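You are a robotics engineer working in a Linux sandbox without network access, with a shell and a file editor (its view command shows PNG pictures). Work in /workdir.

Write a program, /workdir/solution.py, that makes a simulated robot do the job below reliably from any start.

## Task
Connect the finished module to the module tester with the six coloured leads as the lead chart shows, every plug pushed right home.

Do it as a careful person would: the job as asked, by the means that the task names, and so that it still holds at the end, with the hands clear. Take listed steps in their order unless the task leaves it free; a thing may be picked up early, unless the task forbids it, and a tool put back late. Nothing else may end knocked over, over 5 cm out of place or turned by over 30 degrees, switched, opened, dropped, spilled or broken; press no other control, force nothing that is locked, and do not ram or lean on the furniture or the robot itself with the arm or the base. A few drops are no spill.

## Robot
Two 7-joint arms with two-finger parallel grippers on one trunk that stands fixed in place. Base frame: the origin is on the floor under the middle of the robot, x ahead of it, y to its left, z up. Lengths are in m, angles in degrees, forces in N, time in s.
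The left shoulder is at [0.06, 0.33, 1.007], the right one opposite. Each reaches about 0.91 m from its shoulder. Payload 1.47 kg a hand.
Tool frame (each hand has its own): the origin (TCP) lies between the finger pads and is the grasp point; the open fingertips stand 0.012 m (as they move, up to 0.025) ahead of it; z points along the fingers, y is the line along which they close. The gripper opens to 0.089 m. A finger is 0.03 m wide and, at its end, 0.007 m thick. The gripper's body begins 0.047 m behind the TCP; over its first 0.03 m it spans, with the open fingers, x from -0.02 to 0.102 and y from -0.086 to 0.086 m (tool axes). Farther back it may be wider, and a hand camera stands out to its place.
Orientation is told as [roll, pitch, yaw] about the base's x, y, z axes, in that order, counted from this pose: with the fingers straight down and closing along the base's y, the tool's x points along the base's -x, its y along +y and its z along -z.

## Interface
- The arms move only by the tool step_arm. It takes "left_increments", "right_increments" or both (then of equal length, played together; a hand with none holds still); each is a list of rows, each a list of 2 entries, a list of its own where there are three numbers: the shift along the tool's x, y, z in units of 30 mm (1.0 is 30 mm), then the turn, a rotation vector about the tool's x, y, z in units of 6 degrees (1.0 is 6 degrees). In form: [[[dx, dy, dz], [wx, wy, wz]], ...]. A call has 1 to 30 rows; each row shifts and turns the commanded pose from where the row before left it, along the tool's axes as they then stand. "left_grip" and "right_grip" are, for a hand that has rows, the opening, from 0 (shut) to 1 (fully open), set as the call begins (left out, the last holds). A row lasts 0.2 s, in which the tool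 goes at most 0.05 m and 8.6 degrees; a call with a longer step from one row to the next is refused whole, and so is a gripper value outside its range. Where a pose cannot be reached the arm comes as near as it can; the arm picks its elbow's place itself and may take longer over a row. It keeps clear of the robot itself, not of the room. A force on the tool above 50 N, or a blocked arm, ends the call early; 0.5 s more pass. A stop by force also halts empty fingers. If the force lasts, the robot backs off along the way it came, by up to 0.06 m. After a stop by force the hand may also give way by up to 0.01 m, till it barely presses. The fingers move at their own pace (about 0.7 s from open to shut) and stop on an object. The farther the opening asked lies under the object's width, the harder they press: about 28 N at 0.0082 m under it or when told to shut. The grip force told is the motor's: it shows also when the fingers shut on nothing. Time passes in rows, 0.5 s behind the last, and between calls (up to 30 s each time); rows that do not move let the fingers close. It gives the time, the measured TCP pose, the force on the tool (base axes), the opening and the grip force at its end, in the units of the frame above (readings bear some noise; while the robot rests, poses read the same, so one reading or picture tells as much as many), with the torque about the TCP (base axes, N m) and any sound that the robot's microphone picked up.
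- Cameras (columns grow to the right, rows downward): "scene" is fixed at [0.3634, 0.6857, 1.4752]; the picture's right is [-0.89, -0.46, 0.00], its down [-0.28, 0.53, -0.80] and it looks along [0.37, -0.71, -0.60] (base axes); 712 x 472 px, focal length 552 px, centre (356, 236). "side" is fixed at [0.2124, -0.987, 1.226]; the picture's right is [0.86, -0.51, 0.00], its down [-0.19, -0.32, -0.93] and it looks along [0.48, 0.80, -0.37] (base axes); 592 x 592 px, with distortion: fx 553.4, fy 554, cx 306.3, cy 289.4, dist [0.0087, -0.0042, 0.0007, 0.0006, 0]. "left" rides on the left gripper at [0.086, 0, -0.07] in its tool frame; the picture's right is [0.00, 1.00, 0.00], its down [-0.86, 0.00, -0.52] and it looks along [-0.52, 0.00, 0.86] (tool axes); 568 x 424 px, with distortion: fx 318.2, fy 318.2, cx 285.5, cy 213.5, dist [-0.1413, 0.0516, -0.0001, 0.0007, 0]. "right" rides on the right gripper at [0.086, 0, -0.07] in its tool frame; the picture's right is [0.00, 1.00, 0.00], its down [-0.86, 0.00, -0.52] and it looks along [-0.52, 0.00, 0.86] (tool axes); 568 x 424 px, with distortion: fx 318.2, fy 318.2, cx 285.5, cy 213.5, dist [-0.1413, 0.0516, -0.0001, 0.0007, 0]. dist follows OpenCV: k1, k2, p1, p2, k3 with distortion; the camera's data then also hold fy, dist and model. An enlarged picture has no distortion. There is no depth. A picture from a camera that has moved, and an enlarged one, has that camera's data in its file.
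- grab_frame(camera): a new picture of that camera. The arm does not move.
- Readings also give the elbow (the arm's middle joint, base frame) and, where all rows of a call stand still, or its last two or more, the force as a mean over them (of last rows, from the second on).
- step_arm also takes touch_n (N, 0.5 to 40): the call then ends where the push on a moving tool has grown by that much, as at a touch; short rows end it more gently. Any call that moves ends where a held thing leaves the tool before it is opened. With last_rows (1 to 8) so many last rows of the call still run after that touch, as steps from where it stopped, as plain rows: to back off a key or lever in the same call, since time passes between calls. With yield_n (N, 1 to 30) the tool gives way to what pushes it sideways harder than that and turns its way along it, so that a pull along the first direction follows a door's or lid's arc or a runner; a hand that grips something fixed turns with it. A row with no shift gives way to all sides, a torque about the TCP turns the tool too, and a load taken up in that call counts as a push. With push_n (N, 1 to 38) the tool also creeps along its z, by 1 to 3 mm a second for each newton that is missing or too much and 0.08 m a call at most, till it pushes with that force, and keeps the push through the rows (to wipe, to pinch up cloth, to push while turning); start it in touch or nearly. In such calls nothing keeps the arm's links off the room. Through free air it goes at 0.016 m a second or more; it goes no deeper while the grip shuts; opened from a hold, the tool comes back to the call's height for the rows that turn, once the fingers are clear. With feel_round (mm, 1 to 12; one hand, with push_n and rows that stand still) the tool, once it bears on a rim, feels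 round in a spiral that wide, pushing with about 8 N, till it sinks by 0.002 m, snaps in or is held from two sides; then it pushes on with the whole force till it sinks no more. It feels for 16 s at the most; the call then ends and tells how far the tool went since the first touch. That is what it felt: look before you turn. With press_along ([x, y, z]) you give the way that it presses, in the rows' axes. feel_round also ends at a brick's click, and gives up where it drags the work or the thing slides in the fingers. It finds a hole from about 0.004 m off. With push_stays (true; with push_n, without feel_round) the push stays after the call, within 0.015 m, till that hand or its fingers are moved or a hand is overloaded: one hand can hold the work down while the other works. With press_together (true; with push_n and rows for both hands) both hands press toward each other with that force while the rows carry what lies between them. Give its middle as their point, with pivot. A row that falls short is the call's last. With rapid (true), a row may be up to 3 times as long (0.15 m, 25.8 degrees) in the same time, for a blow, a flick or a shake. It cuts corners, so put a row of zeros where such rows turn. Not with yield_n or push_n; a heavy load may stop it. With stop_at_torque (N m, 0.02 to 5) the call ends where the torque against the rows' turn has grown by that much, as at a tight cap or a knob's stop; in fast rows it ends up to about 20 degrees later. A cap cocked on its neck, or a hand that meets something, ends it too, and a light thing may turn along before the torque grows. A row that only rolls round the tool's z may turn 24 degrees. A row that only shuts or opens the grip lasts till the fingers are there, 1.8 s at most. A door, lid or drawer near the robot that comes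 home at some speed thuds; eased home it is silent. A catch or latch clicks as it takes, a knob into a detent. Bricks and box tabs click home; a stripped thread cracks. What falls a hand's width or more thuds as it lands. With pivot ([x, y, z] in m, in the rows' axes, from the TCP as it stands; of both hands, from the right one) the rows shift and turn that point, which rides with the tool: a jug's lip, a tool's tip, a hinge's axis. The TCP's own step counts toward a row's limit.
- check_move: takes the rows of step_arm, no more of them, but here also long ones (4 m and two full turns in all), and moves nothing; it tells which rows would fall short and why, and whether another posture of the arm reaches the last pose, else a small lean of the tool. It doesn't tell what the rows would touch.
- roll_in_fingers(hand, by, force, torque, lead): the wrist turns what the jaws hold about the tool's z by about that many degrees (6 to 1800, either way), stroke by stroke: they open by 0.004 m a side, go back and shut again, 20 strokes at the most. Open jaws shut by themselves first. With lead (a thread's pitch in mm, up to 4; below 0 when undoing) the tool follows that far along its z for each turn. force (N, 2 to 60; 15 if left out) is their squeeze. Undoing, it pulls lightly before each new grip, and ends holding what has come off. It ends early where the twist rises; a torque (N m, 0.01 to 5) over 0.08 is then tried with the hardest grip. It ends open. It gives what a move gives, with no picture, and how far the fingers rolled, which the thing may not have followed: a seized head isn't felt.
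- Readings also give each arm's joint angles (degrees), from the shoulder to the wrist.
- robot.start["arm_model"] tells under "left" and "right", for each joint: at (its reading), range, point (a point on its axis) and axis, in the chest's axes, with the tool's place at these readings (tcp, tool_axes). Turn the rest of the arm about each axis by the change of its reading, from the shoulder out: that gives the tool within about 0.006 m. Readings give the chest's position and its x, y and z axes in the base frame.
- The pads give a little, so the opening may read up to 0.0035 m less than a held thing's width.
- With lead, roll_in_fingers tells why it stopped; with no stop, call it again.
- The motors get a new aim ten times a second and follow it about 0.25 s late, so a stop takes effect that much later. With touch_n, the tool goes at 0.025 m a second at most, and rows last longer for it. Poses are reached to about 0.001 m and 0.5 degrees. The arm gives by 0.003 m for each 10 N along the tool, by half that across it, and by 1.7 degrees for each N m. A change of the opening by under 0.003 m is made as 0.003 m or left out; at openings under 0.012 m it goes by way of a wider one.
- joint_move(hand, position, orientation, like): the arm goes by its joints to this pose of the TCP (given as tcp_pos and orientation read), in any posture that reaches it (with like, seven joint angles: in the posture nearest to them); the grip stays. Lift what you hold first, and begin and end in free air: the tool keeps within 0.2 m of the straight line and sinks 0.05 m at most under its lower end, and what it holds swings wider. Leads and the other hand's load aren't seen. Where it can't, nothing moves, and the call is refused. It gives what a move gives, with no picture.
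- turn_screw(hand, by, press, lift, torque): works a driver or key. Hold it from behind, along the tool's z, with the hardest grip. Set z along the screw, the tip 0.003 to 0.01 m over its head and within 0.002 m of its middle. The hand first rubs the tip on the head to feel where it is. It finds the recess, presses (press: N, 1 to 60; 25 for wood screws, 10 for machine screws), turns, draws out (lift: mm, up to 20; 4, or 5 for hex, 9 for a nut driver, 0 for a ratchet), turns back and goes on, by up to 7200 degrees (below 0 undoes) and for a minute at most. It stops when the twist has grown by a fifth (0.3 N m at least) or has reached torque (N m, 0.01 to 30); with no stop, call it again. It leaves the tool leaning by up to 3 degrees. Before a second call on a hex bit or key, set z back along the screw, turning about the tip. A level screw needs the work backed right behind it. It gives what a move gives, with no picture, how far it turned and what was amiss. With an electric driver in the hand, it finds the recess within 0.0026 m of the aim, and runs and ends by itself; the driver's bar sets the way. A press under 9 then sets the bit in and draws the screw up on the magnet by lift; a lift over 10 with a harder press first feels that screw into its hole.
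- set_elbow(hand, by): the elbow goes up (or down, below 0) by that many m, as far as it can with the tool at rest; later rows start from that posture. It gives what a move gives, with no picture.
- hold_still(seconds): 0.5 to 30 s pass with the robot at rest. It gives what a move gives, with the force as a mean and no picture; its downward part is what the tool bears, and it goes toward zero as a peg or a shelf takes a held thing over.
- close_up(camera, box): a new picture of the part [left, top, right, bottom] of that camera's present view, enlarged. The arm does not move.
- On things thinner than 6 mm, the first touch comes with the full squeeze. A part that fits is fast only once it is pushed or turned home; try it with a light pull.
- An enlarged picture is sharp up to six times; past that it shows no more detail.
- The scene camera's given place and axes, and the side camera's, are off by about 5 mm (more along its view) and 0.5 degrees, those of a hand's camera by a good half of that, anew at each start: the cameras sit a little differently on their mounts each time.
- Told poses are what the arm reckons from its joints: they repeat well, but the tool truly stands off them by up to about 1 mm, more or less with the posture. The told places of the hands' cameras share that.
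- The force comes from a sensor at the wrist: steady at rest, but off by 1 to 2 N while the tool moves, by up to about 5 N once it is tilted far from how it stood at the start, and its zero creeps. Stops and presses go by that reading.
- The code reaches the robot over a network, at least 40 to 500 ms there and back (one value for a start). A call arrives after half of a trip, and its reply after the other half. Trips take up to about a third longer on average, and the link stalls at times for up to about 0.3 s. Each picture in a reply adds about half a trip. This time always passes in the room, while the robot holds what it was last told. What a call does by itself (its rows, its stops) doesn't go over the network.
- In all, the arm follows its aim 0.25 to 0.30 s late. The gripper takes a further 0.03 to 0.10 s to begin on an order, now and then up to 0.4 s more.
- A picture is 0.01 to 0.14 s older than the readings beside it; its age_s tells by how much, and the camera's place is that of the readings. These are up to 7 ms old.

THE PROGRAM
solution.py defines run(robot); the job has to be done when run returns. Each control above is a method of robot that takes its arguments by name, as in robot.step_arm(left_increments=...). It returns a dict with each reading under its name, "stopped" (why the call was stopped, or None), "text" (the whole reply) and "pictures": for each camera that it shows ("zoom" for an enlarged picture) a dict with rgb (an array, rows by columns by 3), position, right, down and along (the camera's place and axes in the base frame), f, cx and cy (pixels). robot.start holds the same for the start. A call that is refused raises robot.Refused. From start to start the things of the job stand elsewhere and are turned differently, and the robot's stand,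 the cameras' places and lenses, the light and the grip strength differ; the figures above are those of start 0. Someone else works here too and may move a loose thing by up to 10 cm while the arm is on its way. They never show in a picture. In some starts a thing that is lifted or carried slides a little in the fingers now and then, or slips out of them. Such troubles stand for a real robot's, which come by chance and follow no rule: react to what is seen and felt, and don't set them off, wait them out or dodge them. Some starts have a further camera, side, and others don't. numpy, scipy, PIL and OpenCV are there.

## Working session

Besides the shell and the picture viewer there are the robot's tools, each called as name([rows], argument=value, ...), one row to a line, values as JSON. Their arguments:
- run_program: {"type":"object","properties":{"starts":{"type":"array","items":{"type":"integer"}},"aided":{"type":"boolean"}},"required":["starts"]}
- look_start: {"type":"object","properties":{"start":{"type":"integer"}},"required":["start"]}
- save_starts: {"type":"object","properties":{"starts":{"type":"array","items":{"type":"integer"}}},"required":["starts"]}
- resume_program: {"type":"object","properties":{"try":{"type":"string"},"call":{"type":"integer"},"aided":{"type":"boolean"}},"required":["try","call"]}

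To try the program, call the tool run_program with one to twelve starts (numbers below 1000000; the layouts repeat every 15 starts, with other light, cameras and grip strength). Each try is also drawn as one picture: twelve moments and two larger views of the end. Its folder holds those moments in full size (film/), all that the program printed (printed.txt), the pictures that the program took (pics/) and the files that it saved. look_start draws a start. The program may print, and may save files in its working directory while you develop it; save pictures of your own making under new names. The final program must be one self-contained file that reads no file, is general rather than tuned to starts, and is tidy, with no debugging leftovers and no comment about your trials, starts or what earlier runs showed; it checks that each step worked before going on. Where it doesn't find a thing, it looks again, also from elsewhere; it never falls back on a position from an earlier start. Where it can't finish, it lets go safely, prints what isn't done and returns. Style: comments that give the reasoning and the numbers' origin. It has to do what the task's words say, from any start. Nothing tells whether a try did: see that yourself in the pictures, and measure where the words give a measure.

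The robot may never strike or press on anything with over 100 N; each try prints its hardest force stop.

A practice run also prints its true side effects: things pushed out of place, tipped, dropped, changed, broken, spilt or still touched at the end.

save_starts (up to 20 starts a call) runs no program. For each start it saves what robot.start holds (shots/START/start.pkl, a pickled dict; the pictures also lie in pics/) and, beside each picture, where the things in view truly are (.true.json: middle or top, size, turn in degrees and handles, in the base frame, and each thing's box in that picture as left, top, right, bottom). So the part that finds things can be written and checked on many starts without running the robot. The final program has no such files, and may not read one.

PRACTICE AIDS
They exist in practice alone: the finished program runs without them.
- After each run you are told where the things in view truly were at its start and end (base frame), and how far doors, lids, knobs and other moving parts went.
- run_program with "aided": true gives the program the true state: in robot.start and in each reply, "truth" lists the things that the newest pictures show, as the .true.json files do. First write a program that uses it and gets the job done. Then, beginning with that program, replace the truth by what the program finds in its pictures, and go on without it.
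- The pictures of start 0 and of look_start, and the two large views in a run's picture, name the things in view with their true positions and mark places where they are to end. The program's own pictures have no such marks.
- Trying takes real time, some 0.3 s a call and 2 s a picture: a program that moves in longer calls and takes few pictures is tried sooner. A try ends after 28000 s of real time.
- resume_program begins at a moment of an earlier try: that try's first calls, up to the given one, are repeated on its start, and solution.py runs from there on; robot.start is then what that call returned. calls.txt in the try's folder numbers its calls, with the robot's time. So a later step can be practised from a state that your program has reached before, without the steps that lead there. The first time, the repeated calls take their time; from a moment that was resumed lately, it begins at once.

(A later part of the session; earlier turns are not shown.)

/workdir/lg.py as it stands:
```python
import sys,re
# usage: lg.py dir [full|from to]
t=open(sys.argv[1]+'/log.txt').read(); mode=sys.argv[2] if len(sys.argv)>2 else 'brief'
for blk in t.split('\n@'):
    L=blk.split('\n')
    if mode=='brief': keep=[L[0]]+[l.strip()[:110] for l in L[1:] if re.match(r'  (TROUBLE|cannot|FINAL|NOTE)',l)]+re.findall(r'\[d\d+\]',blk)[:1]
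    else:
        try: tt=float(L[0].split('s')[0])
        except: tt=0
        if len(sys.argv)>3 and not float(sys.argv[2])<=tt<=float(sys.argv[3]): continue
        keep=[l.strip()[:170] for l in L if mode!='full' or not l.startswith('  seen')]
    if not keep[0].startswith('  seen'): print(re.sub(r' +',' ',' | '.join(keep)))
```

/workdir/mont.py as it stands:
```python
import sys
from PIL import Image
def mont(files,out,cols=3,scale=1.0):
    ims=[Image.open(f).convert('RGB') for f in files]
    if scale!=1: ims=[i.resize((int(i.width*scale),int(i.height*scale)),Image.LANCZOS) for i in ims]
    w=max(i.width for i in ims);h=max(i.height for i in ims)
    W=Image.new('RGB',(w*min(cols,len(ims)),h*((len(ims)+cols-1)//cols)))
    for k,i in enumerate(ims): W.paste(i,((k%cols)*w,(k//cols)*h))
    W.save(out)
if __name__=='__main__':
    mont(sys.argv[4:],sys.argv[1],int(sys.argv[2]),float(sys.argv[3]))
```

run_program(starts=[19,17], aided=true)

```text
start 19: the program ran to its end; ended at 2549 s after 1336 calls; force stops 0; side effects: none; picture: runs/013_start19/film.png
truly, at the start (base frame, m): black test lead middle [0.609, 0.154, 0.743]; black test plug middle [0.639, 0.029, 0.747], turned -179.0 degrees; black test plug middle [0.583, 0.028, 0.747], turned -179.0 degrees; blue test lead middle [0.597, 0.326, 0.743]; blue test plug middle [0.689, 0.416, 0.747], turned -58.0 degrees; blue test plug middle [0.718, 0.369, 0.747], turned -58.0 degrees; green test lead middle [0.697, -0.378, 0.743]; green test plug middle [0.819, -0.338, 0.747], turned -84.0 degrees; green test plug middle [0.824, -0.393, 0.747], turned -84.0 degrees; yellow test lead middle [0.68, 0.325, 0.747]; yellow test plug middle [0.803, 0.359, 0.747], turned -89.0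 degrees; yellow test plug middle [0.804, 0.304, 0.747], turned -89.0 degrees; red test lead middle [0.723, -0.455, 0.743]; red test plug middle [0.851, -0.446, 0.747], turned -99.0 degrees; red test plug middle [0.842, -0.501, 0.747], turned -99.0 degrees; white test lead middle [0.604, -0.248, 0.743]
truly, at the end (base frame, m): black test lead middle [0.568, 0.064, 0.766]; black test plug middle [0.653, 0.206, 0.785], turned -88.0 degrees; black test plug middle [0.661, -0.092, 0.785], turned -100.0 degrees; blue test lead middle [0.525, 0.022, 0.735]; blue test plug middle [0.655, 0.168, 0.785], turned -88.0 degrees; blue test plug middle [0.487, -0.068, 0.586], turned 144.0 degrees; green test lead middle [0.559, -0.019, 0.766]; green test plug middle [0.657, 0.13, 0.785], turned -88.0 degrees; green test plug middle [0.648, -0.167, 0.785], turned -100.0 degrees; yellow test lead middle [0.553, -0.052, 0.764]; yellow test plug middle [0.657, 0.093, 0.785], turned -89.0 degrees; yellow test plug middle [0.642, -0.204, 0.785], turned -100.0 degrees; red test lead middle [0.551, -0.085, 0.766]; red test plug middle [0.658, 0.055, 0.785], turned -89.0 degrees; red test plug middle [0.636, -0.242, 0.785], turned -100.0 degrees; white test lead middle [0.546, -0.016, 0.758]
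s badly in the fingers.
Looking again: the yellow plug did not get there (stopped in row 11 (left hand): the force on the tool changed by as much as was asked; the commanded 
Looking again: the yellow plug did not get there (stopped in row 3 (right hand): the force on the tool changed by as much as was asked; the commanded 
Looking again: the yellow plug did not get there (stopped in row 3 (right hand): the force on the tool changed by as much as was asked; the commanded 
Looking again: the yellow plug did not get there (stopped in row 3 (right hand): the force on the tool changed by as much as was asked; the commanded 
Looking again: the yellow plug did not get there (stopped in row 3 (right hand): the force on the tool changed by as much as was asked; the commanded 
Looking again: the yellow plug did not get there (stopped in row 3 (right hand): the force on the tool changed by as much as was asked; the commanded 
Looking again: the yellow plug did not get there (stopped in row 3 (right hand): the force on the tool changed by as much as was asked; the commanded 
Looking again: the yellow plug did not get there (stopped in row 3 (right hand): the force on the tool changed by as much as was asked; the commanded 
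Looking again: the yellow plug did not get there (stopped in row 3 (right hand): the force on the tool changed by as much as was asked; the commanded 
Looking again: the yellow plug did not get there (stopped in row 3 (right hand): the force on the tool changed by as much as was asked; the commanded 
Looking again: the yellow plug did not get there (stopped in row 3 (right hand): the force on the tool changed by as much as was asked; the commanded 
Looking again: the yellow plug did not get there (stopped in row 3 (right hand): the force on the tool changed by as much as was asked; the commanded 
Looking again: the yellow plug sits badly in the fingers.
Looking again: the blue plug was not gripped cleanly.
Looking again: the blue plug was not gripped cleanly.
Looking again: the blue plug did not get there (stopped in row 27 (right hand): the force on the tool changed by as much as was asked; the commanded p
Looking again: a plug of the blue lead was not found.
Looking again: a plug of the blue lead was not found.
Looking again: a plug of the blue lead was not found.
Looking again: a plug of the blue lead was not found.
Looking again: a plug of the blue lead was not found.
Looking again: a plug of the blue lead was not found.
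done: 11 2534.0 2549.3

start 17: the program ran to its end; ended at 2117 s after 1058 calls; force stops 0; side effects: none; picture: runs/013_start17/film.png
truly, at the start (base frame, m): black test lead middle [0.567, 0.15, 0.743]; black test plug middle [0.586, 0.023, 0.747], turned 176.0 degrees; black test plug middle [0.53, 0.027, 0.747], turned 176.0 degrees; blue test lead middle [0.766, 0.391, 0.743]; blue test plug middle [0.889, 0.356, 0.747], turned -119.0 degrees; blue test plug middle [0.862, 0.306, 0.747], turned -119.0 degrees; green test lead middle [0.679, -0.333, 0.745]; green test plug middle [0.809, -0.325, 0.747], turned -102.0 degrees; green test plug middle [0.796, -0.38, 0.747], turned -103.0 degrees; yellow test lead middle [0.661, 0.316, 0.743]; yellow test plug middle [0.79, 0.319, 0.747], turned -102.0 degrees; yellow test plug middle [0.778, 0.264, 0.747], turned -102.0 degrees; red test lead middle [0.575, -0.378, 0.743]; red test plug middle [0.697, -0.417, 0.747], turned -120.0 degrees; red test plug middle [0.669, -0.465, 0.747], turned -120.0 degrees; white test lead middle [0.648, -0.312, 0.744]
truly, at the end (base frame, m): black test lead middle [0.573, 0.033, 0.768]; black test plug middle [0.636, 0.189, 0.785], turned -88.0 degrees; black test plug middle [0.693, -0.11, 0.785], turned -93.0 degrees; blue test lead middle [0.572, -0.006, 0.766]; blue test plug middle [0.638, 0.151, 0.785], turned -88.0 degrees; blue test plug middle [0.691, -0.148, 0.785], turned -93.0 degrees; green test lead middle [0.589, -0.039, 0.769]; green test plug middle [0.639, 0.113, 0.785], turned 92.0 degrees; green test plug middle [0.689, -0.186, 0.785], turned 87.0 degrees; yellow test lead middle [0.572, -0.081, 0.765]; yellow test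 plug middle [0.641, 0.075, 0.785], turned -88.0 degrees; yellow test plug middle [0.688, -0.224, 0.785], turned -93.0 degrees; red test lead middle [0.57, -0.113, 0.769]; red test plug middle [0.642, 0.037, 0.785], turned -88.0 degrees; red test plug middle [0.686, -0.262, 0.785], turned -92.0 degrees; white test lead middle [0.569, -0.091, 0.756]
Looking again: the black plug needs another grip.
Looking again: the white plug is not right home in the module.
Looking again: the green plug was not gripped cleanly.
Looking again: the green plug did not get there (stopped in row 3 (left hand): the force on the tool changed by as much as was asked; the commanded po
Looking again: the yellow plug did not get there (stopped in row 3 (left hand): the held thing left the tool; the commanded pose is now the measured o
Looking again: the yellow plug did not get there (stopped in row 2 (left hand): the force on the tool changed by as much as was asked; the commanded p
Looking again: the yellow plug is not in the tester.
Looking again: the blue plug needs another grip.
Looking again: the white plug is not in the module.
Looking again: no plug of the white lead can be taken.
Looking again: no plug of the white lead can be taken.
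Looking again: no plug of the white lead can be taken.
Looking again: no plug of the white lead can be taken.
done: 11 2101.1 2116.7
```

```bash
cd /workdir; python lg.py runs/013_start19 | sed 's/TROUBLE the/T/g; s/: the force on the.*\?|/|/' | cut -c1-170; python lg.py runs/013_start17 | sed 's/TROUBLE the/T/g' | cut -c1-170
```

```text
89s black [0.639 0.029] -86 -> [0.592 0.168] left body back 0 -23 | [d1]
144s white [ 0.56 -0.131] 97 -> module left rear fwd 4 0 | [d2]
270s white [ 0.628 -0.107] -2 -> tester right rear fwd 4 0 | [d9]
335s black [0.576 0.068] -77 -> tester right rear fwd 4 0 | [d14]
393s black [0.638 0.066] 59 -> [0.592 0.168] left body back -40 12 | [d19]
452s black [0.591 0.168] 33 -> module left rear fwd 4 0 | T black plug sits badly in the fingers | [d20]
486s black [0.552 0.216] 69 -> module left rear fwd 4 0 | [d22]
542s green [ 0.815 -0.338] 6 -> [ 0.595 -0.02 ] right body back -20 -16 | [d27]
619s green [ 0.615 -0.285] -43 -> tester right rear fwd 16 7 | [d28]
685s green [ 0.59 -0.005] 21 -> module left rear fwd 4 0 | [d33]
740s yellow [0.8 0.303] -1 -> [ 0.595 -0.02 ] left body back -10 0 | [d38]
824s yellow [ 0.598 -0.02 ] -16 -> [0.594 0.054] right body back -10 0 | [d39]
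874s yellow [0.595 0.055] 0 -> [ 0.595 -0.02 ] left body back -10 0 | [d40]
930s yellow [0.63 0.209] 36 -> [0.594 0.054] left cone back -10 0 | T yellow plug did not get there (stopped in row 11 (left hand)| [d41]
977s yellow [0.616 0.226] 10 -> [0.594 0.054] left cone back -10 0 | [d42]
1044s yellow [0.581 0.011] 7 -> tester right rear fwd 4 0 | T yellow plug did not get there (stopped in row 3 (right hand)| [d43]
1074s yellow [0.562 0.014] 7 -> tester right rear fwd 4 0 | T yellow plug did not get there (stopped in row 3 (right hand)| [d44]
1104s yellow [0.563 0.008] 8 -> tester right rear fwd 4 0 | T yellow plug did not get there (stopped in row 3 (right hand)| [d45]
1134s yellow [ 0.565 -0. ] 5 -> tester right rear fwd 4 0 | T yellow plug did not get there (stopped in row 3 (right hand)| [d46]
1165s yellow [ 0.565 -0.005] 6 -> tester right rear fwd 4 0 | T yellow plug did not get there (stopped in row 3 (right hand)| [d47]
1194s yellow [ 0.565 -0.013] 5 -> tester right rear fwd 4 0 | T yellow plug did not get there (stopped in row 3 (right hand)| [d48]
1224s yellow [ 0.566 -0.016] 5 -> tester right rear fwd 4 0 | T yellow plug did not get there (stopped in row 3 (right hand)| [d49]
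1254s yellow [ 0.566 -0.022] 9 -> tester right rear fwd 4 0 | T yellow plug did not get there (stopped in row 3 (right hand)| [d50]
1284s yellow [ 0.568 -0.024] 15 -> tester right rear fwd 4 0 | T yellow plug did not get there (stopped in row 3 (right hand)| [d51]
1313s yellow [ 0.565 -0.024] 17 -> tester right rear fwd 4 0 | T yellow plug did not get there (stopped in row 3 (right hand)| [d52]
1343s yellow [ 0.566 -0.026] 22 -> tester right rear fwd 4 0 | T yellow plug did not get there (stopped in row 3 (right hand)| [d53]
1372s yellow [ 0.567 -0.031] 21 -> tester right rear fwd 4 0 | [d54]
1429s yellow [0.57 0.038] 10 -> module left rear fwd 4 0 | T yellow plug sits badly in the fingers | [d59]
1460s yellow [0.541 0.075] 34 -> module left rear fwd 4 0 | [d61]
1541s blue [0.715 0.366] 31 -> [ 0.595 -0.02 ] left body back -10 0 | [d67]
1610s blue [0.588 0.255] 47 -> module left rear fwd 4 0 | [d68]
1669s blue [ 0.592 -0.026] -14 -> tester right rear fwd 4 0 | T blue plug was not gripped cleanly | [d73]
1685s blue [ 0.59 -0.026] -8 -> tester right rear fwd 4 0 | T blue plug was not gripped cleanly | [d74]
1699s blue [ 0.588 -0.03 ] -12 -> [ 0.566 -0.244] right body back -20 0 | T blue plug did not get there (stopped in row 27 (right hand)| [d75]
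1899s red [ 0.847 -0.446] -7 -> [ 0.595 -0.02 ] right body back -20 0 | [d76]
1980s red [ 0.595 -0.013] 22 -> module right rear fwd 4 0 | [d77]
2100s red [ 0.564 -0.22 ] -61 -> tester right rear fwd 4 0 | [d84]
0s inspect | TROUBLE a plug of the blue lead was not found | TROUBLE a plug of the blue lead was not found | [d89]
0s inspect | TROUBLE a plug of the blue lead was not found | TROUBLE a plug of the blue lead was not found | [d101]
0s inspect | [d112]
82s black [0.587 0.032] 80 -> [0.572 0.152] left body back -10 0 | T black plug needs another grip | [d1]
105s black [0.584 0.026] -94 -> [0.572 0.152] right body fwd 0 0 | [d2]
151s white [ 0.562 -0.224] 125 -> [ 0.579 -0.037] right body back -10 0 | [d3]
202s white [ 0.589 -0.037] 48 -> module right rear fwd 4 0 | NOTE go_to [ 0.639 -0.002 0.906 -58. -0. -0.3 ] [ 0.624 -0.001 0.863 1.957 4. 0. ] [175. | NOTE park (0, 0, 0
325s white [ 0.668 -0.088] 61 -> [ 0.579 -0.037] right body back -50 7 | [d11]
379s white [ 0.601 -0.027] 32 -> tester right rear fwd 4 0 | [d12]
440s black [0.551 0.068] -17 -> tester right rear fwd 4 0 | [d17]
497s black [0.565 0.145] 67 -> module left rear fwd 4 0 | [d22]
556s green [ 0.641 -0.27 ] -37 -> [ 0.579 -0.037] right body back -40 0 | [d27]
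619s green [ 0.559 -0.204] -62 -> tester right rear fwd 4 0 | [d28]
681s green [ 0.591 -0.021] 86 -> module left rear fwd 16 -7 | T green plug was not gripped cleanly | [d33]
698s green [ 0.587 -0.019] 75 -> module left rear fwd 16 0 | T green plug did not get there (stopped in row 3 (left hand): the force on the tool changed by as mu | [d34]
731s green [ 0.585 -0.025] 96 -> module left rear fwd 10 0 | [d35]
804s yellow [0.774 0.264] -11 -> [ 0.579 -0.037] left body back -40 7 | [d40]
894s yellow [ 0.582 -0.044] -4 -> [0.576 0.038] right body back -10 0 | [d41]
981s yellow [0.588 0.04 ] -15 -> [ 0.579 -0.037] left body back -10 0 | [d42]
1046s yellow [ 0.582 -0.045] -3 -> [0.576 0.038] right body back -10 0 | [d43]
1090s yellow [0.581 0.033] -6 -> [ 0.579 -0.037] left body back -10 0 | [d44]
1157s yellow [ 0.58 -0.045] -15 -> [0.576 0.038] right body back -10 0 | [d45]
1200s yellow [0.613 0.192] 34 -> [0.572 0.152] left cone back -10 0 | T yellow plug did not get there (stopped in row 3 (left hand): the held thing left the tool; the com
1243s yellow [0.59 0.182] 30 -> module left rear fwd 4 0 | T yellow plug did not get there (stopped in row 2 (left hand): the force on the tool changed by as m | [d47]
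1272s yellow [0.599 0.062] 9 -> [ 0.579 -0.037] left body back -20 0 | [d48]
1324s yellow [0.552 0.197] 20 -> module left rear fwd 4 0 | [d49]
1381s yellow [ 0.58 -0.042] -13 -> tester right rear fwd 4 0 | T yellow plug is not in the tester | [d54]
1450s yellow [ 0.661 -0.225] -33 -> [ 0.62 -0.264] right body back -10 -12 | [d59]
1504s yellow [ 0.621 -0.265] -33 -> tester right rear fwd 4 0 | [d60]
1560s blue [0.858 0.308] -28 -> [ 0.579 -0.037] left body back -30 0 | [d65]
1630s blue [0.668 0.231] -148 -> [0.57 0.228] left cone back -10 -16 | T blue plug needs another grip | [d66]
1638s blue [0.669 0.231] 35 -> [0.57 0.228] left pin fwd -10 -16 | [d67]
1681s blue [0.568 0.224] 23 -> module left rear fwd 4 0 | [d68]
1734s blue [ 0.585 -0.038] -27 -> tester right rear fwd 4 0 | [d73]
1789s red [ 0.693 -0.417] -28 -> [ 0.579 -0.037] right body back -10 0 | [d78]
1858s red [ 0.578 -0.023] 40 -> module right rear fwd 4 0 | NOTE go_to [0.629 0.032 0.891 1.9 5.5 0. ] [ 0.638 0.037 0.905 -58.043 0. 0. ] [175.0, -76 | NOTE park (0, 0, 
1918s red [ 0.535 -0.249] -56 -> tester right rear fwd 4 0 | [d84]
0s inspect | T white plug is not in the module | TROUBLE no plug of the white lead can be taken | TROUBLE no plug of the white lead can be taken | [d89]
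0s inspect | TROUBLE no plug of the white lead can be taken | TROUBLE no plug of the white lead can be taken | [d101]
0s inspect | [d112]
```

```bash
cd /workdir; python lg.py runs/013_start19 740 1080 | sed 's/seen \(black\|white\|red\|blue\|green\)[^|]*|//g; s/: the force on the[^|]*|/|/' | cut -c1-520; python mont.py v/m.png 3 0.85 runs/013_start19/d0{39,40,41,42,43,44}*.jpg
```

```text
740s yellow [0.8 0.303] -1 -> [ 0.595 -0.02 ] left body back -10 0 | hover 2 q 0.85 moved [ 0.52 -0.092 0.343] 1 rise 0.0 z 7.8 TRUE [ 0.5 1. -0.3] 0 tilt 90 vs 0 | [d38] | took: short 0.5 0.0149 | laid -0.2 True |   seen yellow [0.645 0.22 0.747] 40 1.13 1.0 TRUE [ 0.5 -0.6 0.3] 0 tilt 90 vs 2 | seen yellow [ 0.598 -0.02 0.747] -16 1.16 0.96 TRUE [-0.5 0.9 2.1] -3 tilt 82 vs -1
824s yellow [ 0.598 -0.02 ] -16 -> [0.594 0.054] right body back -10 0 | hover 2 q 0.74 moved [-2.631 0.419 2.434] -1 rise -8.4 z 9.9 TRUE [2.1 0.6 0.3] -2 tilt 82 vs -8 | [d39] | took: short -0.6 0.0149 | laid 1.2 True |   seen yellow [0.595 0.055 0.747] 0 1.11 0.92 TRUE [0.6 0.8 0.9] -1 tilt 88 vs 1 | seen yellow [0.641 0.216 0.747] 35 1.09 1.0 TRUE [0.4 0.6 0. ] 0 tilt 90 vs 0 |   seen yellow [0.64 0.216 0.747] 35 1.15 1.0 TRUE [ 0.6 -0.1 0.2] 0 tilt 90 vs -1
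874s yellow [0.595 0.055] 0 -> [ 0.595 -0.02 ] left body back -10 0 | hover 2 q 0.82 moved [-0.389 -0.074 0.293] -1 rise -0.6 z 7.8 TRUE [0.9 0.9 0.7] -1 tilt 88 vs -1 | [d40] | took: short 0.4 0.0149 | laid 0.3 True |   seen yellow [0.63 0.209 0.747] 36 1.13 1.0 TRUE [1.2 0.8 1. ] 0 tilt 90 vs 0
930s yellow [0.63 0.209] 36 -> [0.594 0.054] left cone back -10 0 | hover 2 q 0.77 moved [ 0.24 -0.226 -0.353] 1 rise 2.7 z 7.1 TRUE [1. 0.9 1.1] -1 tilt 90 vs 3 | [d41] | took: short 3.5 0.0059 | laid 59.9 True | TROUBLE the yellow plug did not get there (stopped in row 11 (left hand)|  seen yellow [0.616 0.227 0.747] 10 1.16 1.0 TRUE [0.4 0.8 0.9] 1 tilt 90 vs 1 | seen yellow [0.616 0.226 0.747] 10 1.16 0.99 TRUE [-0. 1.3 0.9] 1 tilt 90 vs 1 | seen yellow [ 0.607 -0.011 0.747] -21 1.16 0.76 TRUE [-0.3 2.2 3. ] -7
977s yellow [0.616 0.226] 10 -> [0.594 0.054] left cone back -10 0 | hover 2 q 0.86 moved [-0.227 -0.199 -0.028] 0 rise -3.3 z 7.4 TRUE [0.1 1.5 1.2] 1 tilt 90 vs -3 | [d42] | took: short -1.0 0.0077 | laid 4.3 True | seen yellow [0.591 0.05 0.747] 2 1.16 0.98 TRUE [0.5 1.2 3.1] -1 tilt 76 vs -2 | seen yellow [0.581 0.011 0.747] 7 0.88 0.86 TRUE [-0.2 0.4 2.2] 1 tilt 83 vs -2
1044s yellow [0.581 0.011] 7 -> tester right rear fwd 4 0 | hover 2 q 0.82 moved [-0.379 0.263 1.984] -3 rise -6.7 z 9.4 TRUE [0.1 0.3 0.4] 5 tilt 83 vs -7 | [d43] | took: short -2.1 0.0149 | laid 22.3 True | TROUBLE the yellow plug did not get there (stopped in row 3 (right hand)| seen yellow [0.588 0.052 0.747] -12 1.16 0.86 TRUE [-2.1 -1.9 3.1] 8 tilt 75 vs -3 | seen yellow [0.562 0.014 0.747] 7 1.14 0.81 TRUE [-0. 0.5 3.2] 6 tilt 80 vs -1
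1074s yellow [0.562 0.014] 7 -> tester right rear fwd 4 0 | hover 2 q 0.83 moved [-0.868 0.256 3.581] 3 rise -10.3 z 11.0 TRUE [0.9 0.1 0.2] 4 tilt 80 vs -10 | [d44] | took: short -0.1 0.0149 | laid 4.8 True | TROUBLE the yellow plug did not get there (stopped in row 3 (right hand)| seen yellow [0.563 0.008 0.747] 8 1.16 0.99 TRUE [-0.8 -0.1 4.1] 4 tilt 81 vs -1 | seen yellow [0.584 0.05 0.747] -18 1.15 0.93 TRUE [-1.7 -1.8 3.1] 11 tilt 76 vs -1
```

View /workdir/v/m.png

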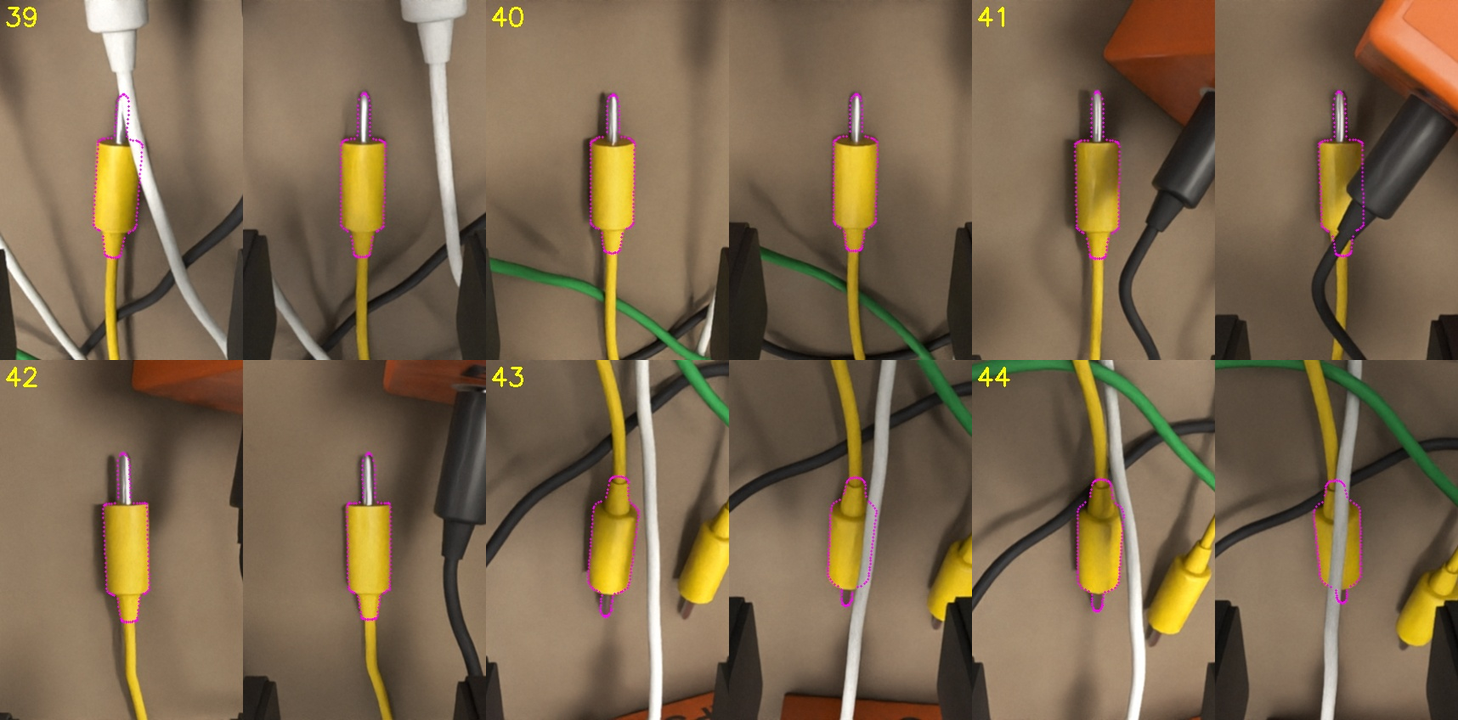

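```bash
cd /workdir; python lg.py runs/013_start19 1660 1700 | sed 's/seen [^|]*|//g; s/: the force on the[^|]*|/|/' | cut -c1-400; python lg.py runs/013_start17 680 700 | sed 's/seen [^|]*|//g; s/: the force on the[^|]*|/|/' | cut -c1-400;  python mont.py v/m.png 3 0.85 runs/013_start19/d07{3,4,5}*.jpg runs/013_start17/d0{33,34,41,46,47,66}*.jpg
```

```text
1669s blue [ 0.592 -0.026] -14 -> tester right rear fwd 4 0 | hover 2 q 0.94 moved [-2.462 -0.962 3.393] 6 rise -12.8 z 10.8 TRUE [ 0.3 -0.3 0.4] -20 tilt 77 vs -13 | [d73] | missed: short 10.0 0.0201 | TROUBLE the blue plug was not gripped cleanly
1685s blue [ 0.59 -0.026] -8 -> tester right rear fwd 4 0 | hover 2 q 0.79 moved [-1.099 -4.395 -0.177] -4 rise -11.2 z 10.9 TRUE [1. 0.3 0.4] -21 tilt 78 vs -11 | [d74] | missed: short 8.6 0.0195 | TROUBLE the blue plug was not gripped cleanly
1699s blue [ 0.588 -0.03 ] -12 -> [ 0.566 -0.244] right body back -20 0 | hover 2 q 0.87 moved [-2.385 -1.729 -0.256] -1 rise -12.3 z 11.1 TRUE [1.7 0.7 0.4] -21 tilt 77 vs -12 | [d75] | took: short 1.9 0.0152 | laid 3.1 True | TROUBLE the blue plug did not get there (stopped in row 27 (right hand)|      TROUBLE a plug of the blue lead was not found |     TROUBLE a plug of the blue lead was not fo
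681s green [ 0.591 -0.021] 86 -> module left rear fwd 16 -7 | hover 2 q 0.92 moved [1.428 4.299 5.261] -11 rise -20.8 z 12.5 TRUE [-0.3 -1.6 -0.6] -178 tilt 69 vs -21 | [d33] | missed: short -0.3 0.0029 | TROUBLE the green plug was not gripped cleanly
698s green [ 0.587 -0.019] 75 -> module left rear fwd 16 0 | hover 2 q 0.89 moved [ 0.745 -3.564 -2.128] 5 rise -14.8 z 10.3 TRUE [-1.9 -1.6 0.1] 180 tilt 74 vs -15 | [d34] | took: short -1.1 0.0148 | laid 12.0 False | TROUBLE the green plug did not get there (stopped in row 3 (left hand)| seen green [ 0.585 -0.025 0.747] 96 1.16 0.95 TRUE [ 0.3 -0.2 3.7] 169 tilt 70 vs -3
```

View /workdir/v/m.png

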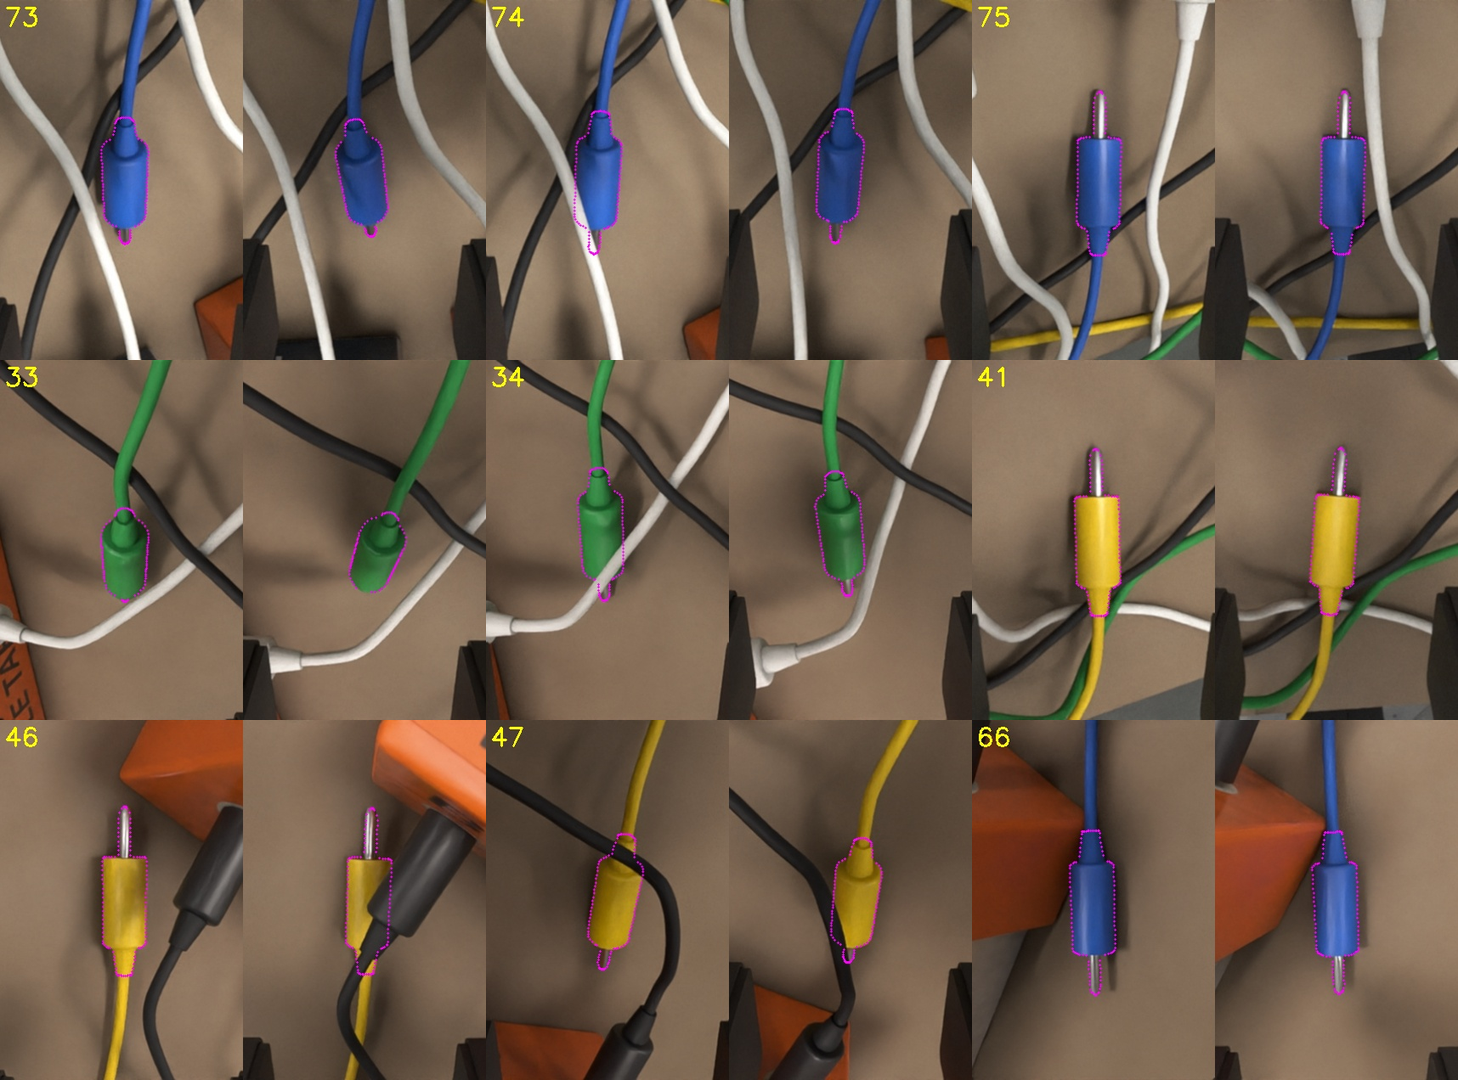

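```bash
cd /workdir && ls && wc -l src/*.py && cat src/a_base.py
```

```text
dev.py
dv.py
lay.py
layouts.pkl
lg.py
lib0.py
mk.sh
mont.py
old
pics
runs
shots
solution.py
src
start0
t1.py
t2.py
t3.py
t4.py
t5.py
t6.py
t7.py
t8.py
t9.py
v
  245 src/a_base.py
  120 src/b_boxes.py
  268 src/c_plugs.py
  223 src/d_plan.py
  502 src/e_job.py
   20 src/t_survey.py
   49 src/z_debug.py
 1427 total
"""Connect the battery module to the module tester with the six test leads."""
from collections import Counter
from contextlib import suppress
from functools import cached_property
from itertools import chain, islice, permutations, product

import cv2
import numpy as np
from scipy.optimize import least_squares
from scipy.spatial.transform import Rotation

# The lead chart: colour -> (module socket, tester socket).
CHART = {"black": ("B-", "COM"), "blue": ("B1", "V1"), "green": ("B2", "V2"),
         "yellow": ("B3", "V3"), "red": ("B+", "V4"), "white": ("NTC", "TEMP")}
# The socket labels as printed on the two fronts, from left to right.
LABELS = {"module": ("B-", "B1", "B2", "B3", "B+", "NTC"),
          "tester": ("TEMP", "COM", "V1", "V2", "V3", "V4")}

# Sizes of the equipment (m), measured in calibrated close pictures.
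PITCH = 0.038            # from socket to socket
SOCKET_HEIGHT = 0.045    # socket axis over the bench
RING_RADIUS, HOLE_RADIUS = 0.009, 0.0025
PLUG_RADIUS = 0.0075
BODY_HALF = 0.015        # the plug's body is 30 mm long; its middle is the plug's origin
PIN_TIP = 0.031          # the pin stands 16 mm out of the body

WIDE_OPEN = 0.089
UP = np.array([0.0, 0.0, 1.0])
FINGERS_DOWN = np.diag([-1.0, 1.0, -1.0])


class Trouble(Exception):
    """A step did not work; whoever catches this looks again or gives up."""


class Stuck(Trouble):
    """Nothing was found that could be done, so doing the same again will hardly help."""


def heading(yaw):
    return np.array([np.cos(np.radians(yaw)), np.sin(np.radians(yaw)), 0.0])


def bearing(vector):
    return np.degrees(np.arctan2(vector[1], vector[0]))


def wrap(angle, middle=0.0):
    return (angle - middle + 180.0) % 360.0 - 180.0 + middle


def pose(position, yaw, tilt, lean=0.0):
    """A hand pose. Yaw is not wrapped, so it also tells which way round the wrist is wound.

    At a positive tilt the fingers point along the yaw's heading and the camera trails low; lean
    turns the hand about that heading.
    """
    return np.array([*position, yaw, tilt, lean])


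def axes_of(hand_pose):
    yaw, tilt, lean = hand_pose[3:]
    return Rotation.from_euler("ZXY", [yaw, lean, -tilt], degrees=True).as_matrix() @ FINGERS_DOWN


def pose_from(position, turn, near_yaw):
    """The hand pose that is turned so from the one with the fingers straight down."""
    yaw, lean, pitch = turn.as_euler("ZXY", degrees=True)
    return pose(position, wrap(yaw, near_yaw), -pitch, lean)


def shifted(hand_pose, shift):
    return hand_pose + np.r_[shift, 0.0, 0.0, 0.0]


class View:
    """One picture with its camera, corrected by the camera's offset on its mount."""

    def __init__(self, picture, offset, bench_tint=None):
        self.rgb, self.bench_tint = picture["rgb"].astype(np.float32), bench_tint
        told = Rotation.from_matrix(np.column_stack([picture[k] for k in ("right", "down", "along")]))
        self.at = picture["position"] + told.apply(offset[:3])
        self.axes = (told * Rotation.from_rotvec(offset[3:])).as_matrix()
        self.focal = np.array([picture["f"], picture.get("fy", picture["f"])])
        self.centre = np.array([picture["cx"], picture["cy"]])
        self.dist = np.array(picture.get("dist", np.zeros(5)), float)

    def project(self, points):
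        """Pixels of points; what lies behind the camera or far outside its view lands off the picture."""
        local = (np.asarray(points) - self.at) @ self.axes
        x, y = np.moveaxis(local[..., :2] / np.maximum(local[..., 2:], 1e-4), -1, 0)
        k1, k2, p1, p2, k3 = self.dist
        r2 = np.minimum(x * x + y * y, 2.0)
        radial = 1 + r2 * (k1 + r2 * (k2 + r2 * k3))
        bent = np.stack([x * radial + 2 * p1 * x * y + p2 * (r2 + 2 * x * x),
                         y * radial + 2 * p2 * x * y + p1 * (r2 + 2 * y * y)], -1)
        return np.clip(bent * self.focal + self.centre, -5000, 5000)

    def sample(self, pixels, image=None):
        image = self.rgb if image is None else image
        return cv2.remap(image, np.float32(pixels), None, cv2.INTER_LINEAR)

    @cached_property
    def colours(self):
        return colour_maps(self)

    @cached_property
    def soft(self):
        """The picture for finding edges: the root evens out light and shade, and hue counts
        threefold, since shadows have edges but no hue."""
        soft = np.sqrt(cv2.GaussianBlur(self.rgb, (0, 0), 1.2))
        return soft + 2 * (soft - soft.mean(-1, keepdims=True))


class Arm:
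    """One arm, with the pose it was last sent to and the calibration of its camera."""

    # Elbow up, clear of the bench, wrist wound so that it can turn freely toward the middle.
    PARK_JOINTS = [-17, -13, 0, 125, 0, 68, -137]

    def __init__(self, robot, name):
        self.robot, self.name = robot, name
        self.side = 1 if name == "left" else -1
        self.shoulder = np.array(robot.start["chest position"]) + robot.start["arm_model"][name]["point"][0]
        self.park_pose = pose([0.45, 0.45 * self.side, 1.0], 60 * self.side, 0)
        self.camera_offset = np.zeros(6)
        self.bench_tint = None                     # as this arm's camera sees it
        self.reply = robot.start
        self.aim = self.measured(0.0)
        self.parked = False
        self.first_picture = robot.start["pictures"][name]
        self.mount = {key: (self.first_picture[key] - self.aim[:3] * (key == "position")) @ axes_of(self.aim)
                      for key in ("position", "right", "down", "along")}

    def read(self, what):
        return self.reply[f"{self.name}_{what}"]

    def measured(self, near_yaw):
        turn = Rotation.from_euler("xyz", self.read("orientation"), degrees=True)
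        return pose_from(self.read("tcp_pos"), turn, near_yaw)

    def trace(self, path, step, turn):
        """The poses, one a row, from the present aim through the path's corners."""
        poses = [self.aim]
        for corner in path:
            change = corner - poses[-1]
            count = max(np.linalg.norm(change[:3]) / step, np.linalg.norm(change[3:]) / turn, 1)
            poses += list(np.linspace(poses[-1], corner, int(np.ceil(count)) + 1)[1:])
        return poses

    @staticmethod
    def rows(poses):
        """Rows for step_arm: shifts in units of 30 mm, turns in units of 6 degrees."""
        rows = []
        for a, b in zip(poses, poses[1:]):
            turn = Rotation.from_matrix(axes_of(a).T @ axes_of(b)).as_rotvec(degrees=True)
            rows.append([((b - a)[:3] @ axes_of(a) / 0.03).tolist(), (turn / 6).tolist()])
        return rows

    def reaches(self, hand_pose):
        """A quick test from the link lengths: the wrist lies 0.247 m behind the TCP and 0.076 m off
        the tool's axis, and gets 0.64 m from the shoulder."""
        fingers = axes_of(hand_pose)[:, 2]
        wrist = hand_pose[:3] - 0.247 * fingers - self.shoulder
        along = wrist @ fingers
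        return np.hypot(along, np.linalg.norm(wrist - along * fingers) - 0.076) < 0.637

    def drawn_in(self, hand_pose):
        """The pose, moved toward the shoulder as far as is needed to bring it within reach."""
        inward = -heading(bearing(hand_pose[:3] - self.shoulder))
        nearer = (shifted(hand_pose, step * inward) for step in np.arange(0, 0.3, 0.01))
        return next(filter(self.reaches, nearer), hand_pose)

    def wound(self, yaw, position):
        """This yaw as the wrist reaches it from the park posture. Its end stop lies some 30 degrees
        to the inside of the line from the shoulder."""
        return wrap(yaw, bearing(position - self.shoulder) + 152 * self.side)

    def can_follow(self, path):
        rows = self.rows(self.trace(path, 0.6, 40.0))
        try:
            return "every row is in reach" in self.robot.check_move(**{f"{self.name}_increments": rows})["text"]
        except self.robot.Refused:
            return False

    def send(self, poses, **options):
        """One call of step_arm. Later rows count from the pose then read, so errors do not add up."""
        self.parked = False
        try:
            self.reply = self.robot.step_arm(**{f"{self.name}_increments": self.rows([self.aim, *poses])}, **options)
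        except self.robot.Refused as refusal:
            raise Trouble(f"the {self.name} arm refused a move: {refusal}")
        self.aim = self.measured((self.aim[3] + poses[-1][3]) / 2)

    def go(self, *path, step=0.04, opening=None, settle=0, **options):
        """Follow the path, then rest for so many rows. Tells whether the whole of it was run."""
        poses = self.trace([*path, *[path[-1]] * settle], step, 7.0)
        if opening is not None:
            options[f"{self.name}_grip"] = opening / WIDE_OPEN
        while len(poses) > 1:
            self.send(poses[1:31], **options)
            # The arm gives 3 mm for each 10 N, so only a larger miss means that it fell short.
            give = 0.005 + 0.0004 * np.linalg.norm(self.read("ft_force"))
            miss = self.aim - poses[:31][-1]
            if self.reply["stopped"] or np.linalg.norm(miss[:3]) > give or np.abs(miss[3:]).max() > 3:
                return False
            poses = self.trace(poses[31:], 1.001 * step, 7.01)
        return True

    def must_go(self, *path, **options):
        if not self.go(*path, **options):
            raise Trouble(f"the {self.name} arm did not get there ({self.reply['stopped'] or 'out of reach'})")

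    def grip(self, opening):
        self.go(self.aim, opening=opening)
        return self.read("width")

    def reset_posture(self):
        """From a place well clear of the bench: go by the joints to the known park posture."""
        try:
            self.reply = self.robot.joint_move(hand=self.name, position=self.park_pose[:3].tolist(),
                                               orientation=[0, 0, float(self.park_pose[3])], like=self.PARK_JOINTS)
        except self.robot.Refused as refusal:
            raise Trouble(f"the {self.name} arm cannot be parked: {refusal}")
        self.aim = self.measured(self.park_pose[3])
        self.parked = True

    def picture(self, box=None):
        if box is None:
            return self.robot.grab_frame(camera=self.name)["pictures"][self.name]
        return self.robot.close_up(camera=self.name, box=box)["pictures"]["zoom"]

    def look(self):
        return View(self.picture(), self.camera_offset, self.bench_tint)

    def look_at(self, point, radius):
        """An enlarged picture of what lies within radius of a point."""
        axes = axes_of(self.aim)
        camera = View({**self.first_picture, **{key: axes @ self.mount[key] for key in ("right", "down", "along")},
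                       "position": self.aim[:3] + axes @ self.mount["position"]}, self.camera_offset)
        size = np.array(camera.rgb.shape[1::-1])
        half = min(radius * camera.focal[0] / np.linalg.norm(point - camera.at), size[1] / 2 - 1)
        middle = np.clip(camera.project(point), half, size - half)
        box = np.r_[middle - half, middle + half].astype(int).tolist()
        return View(self.picture(box), self.camera_offset, self.bench_tint)
```

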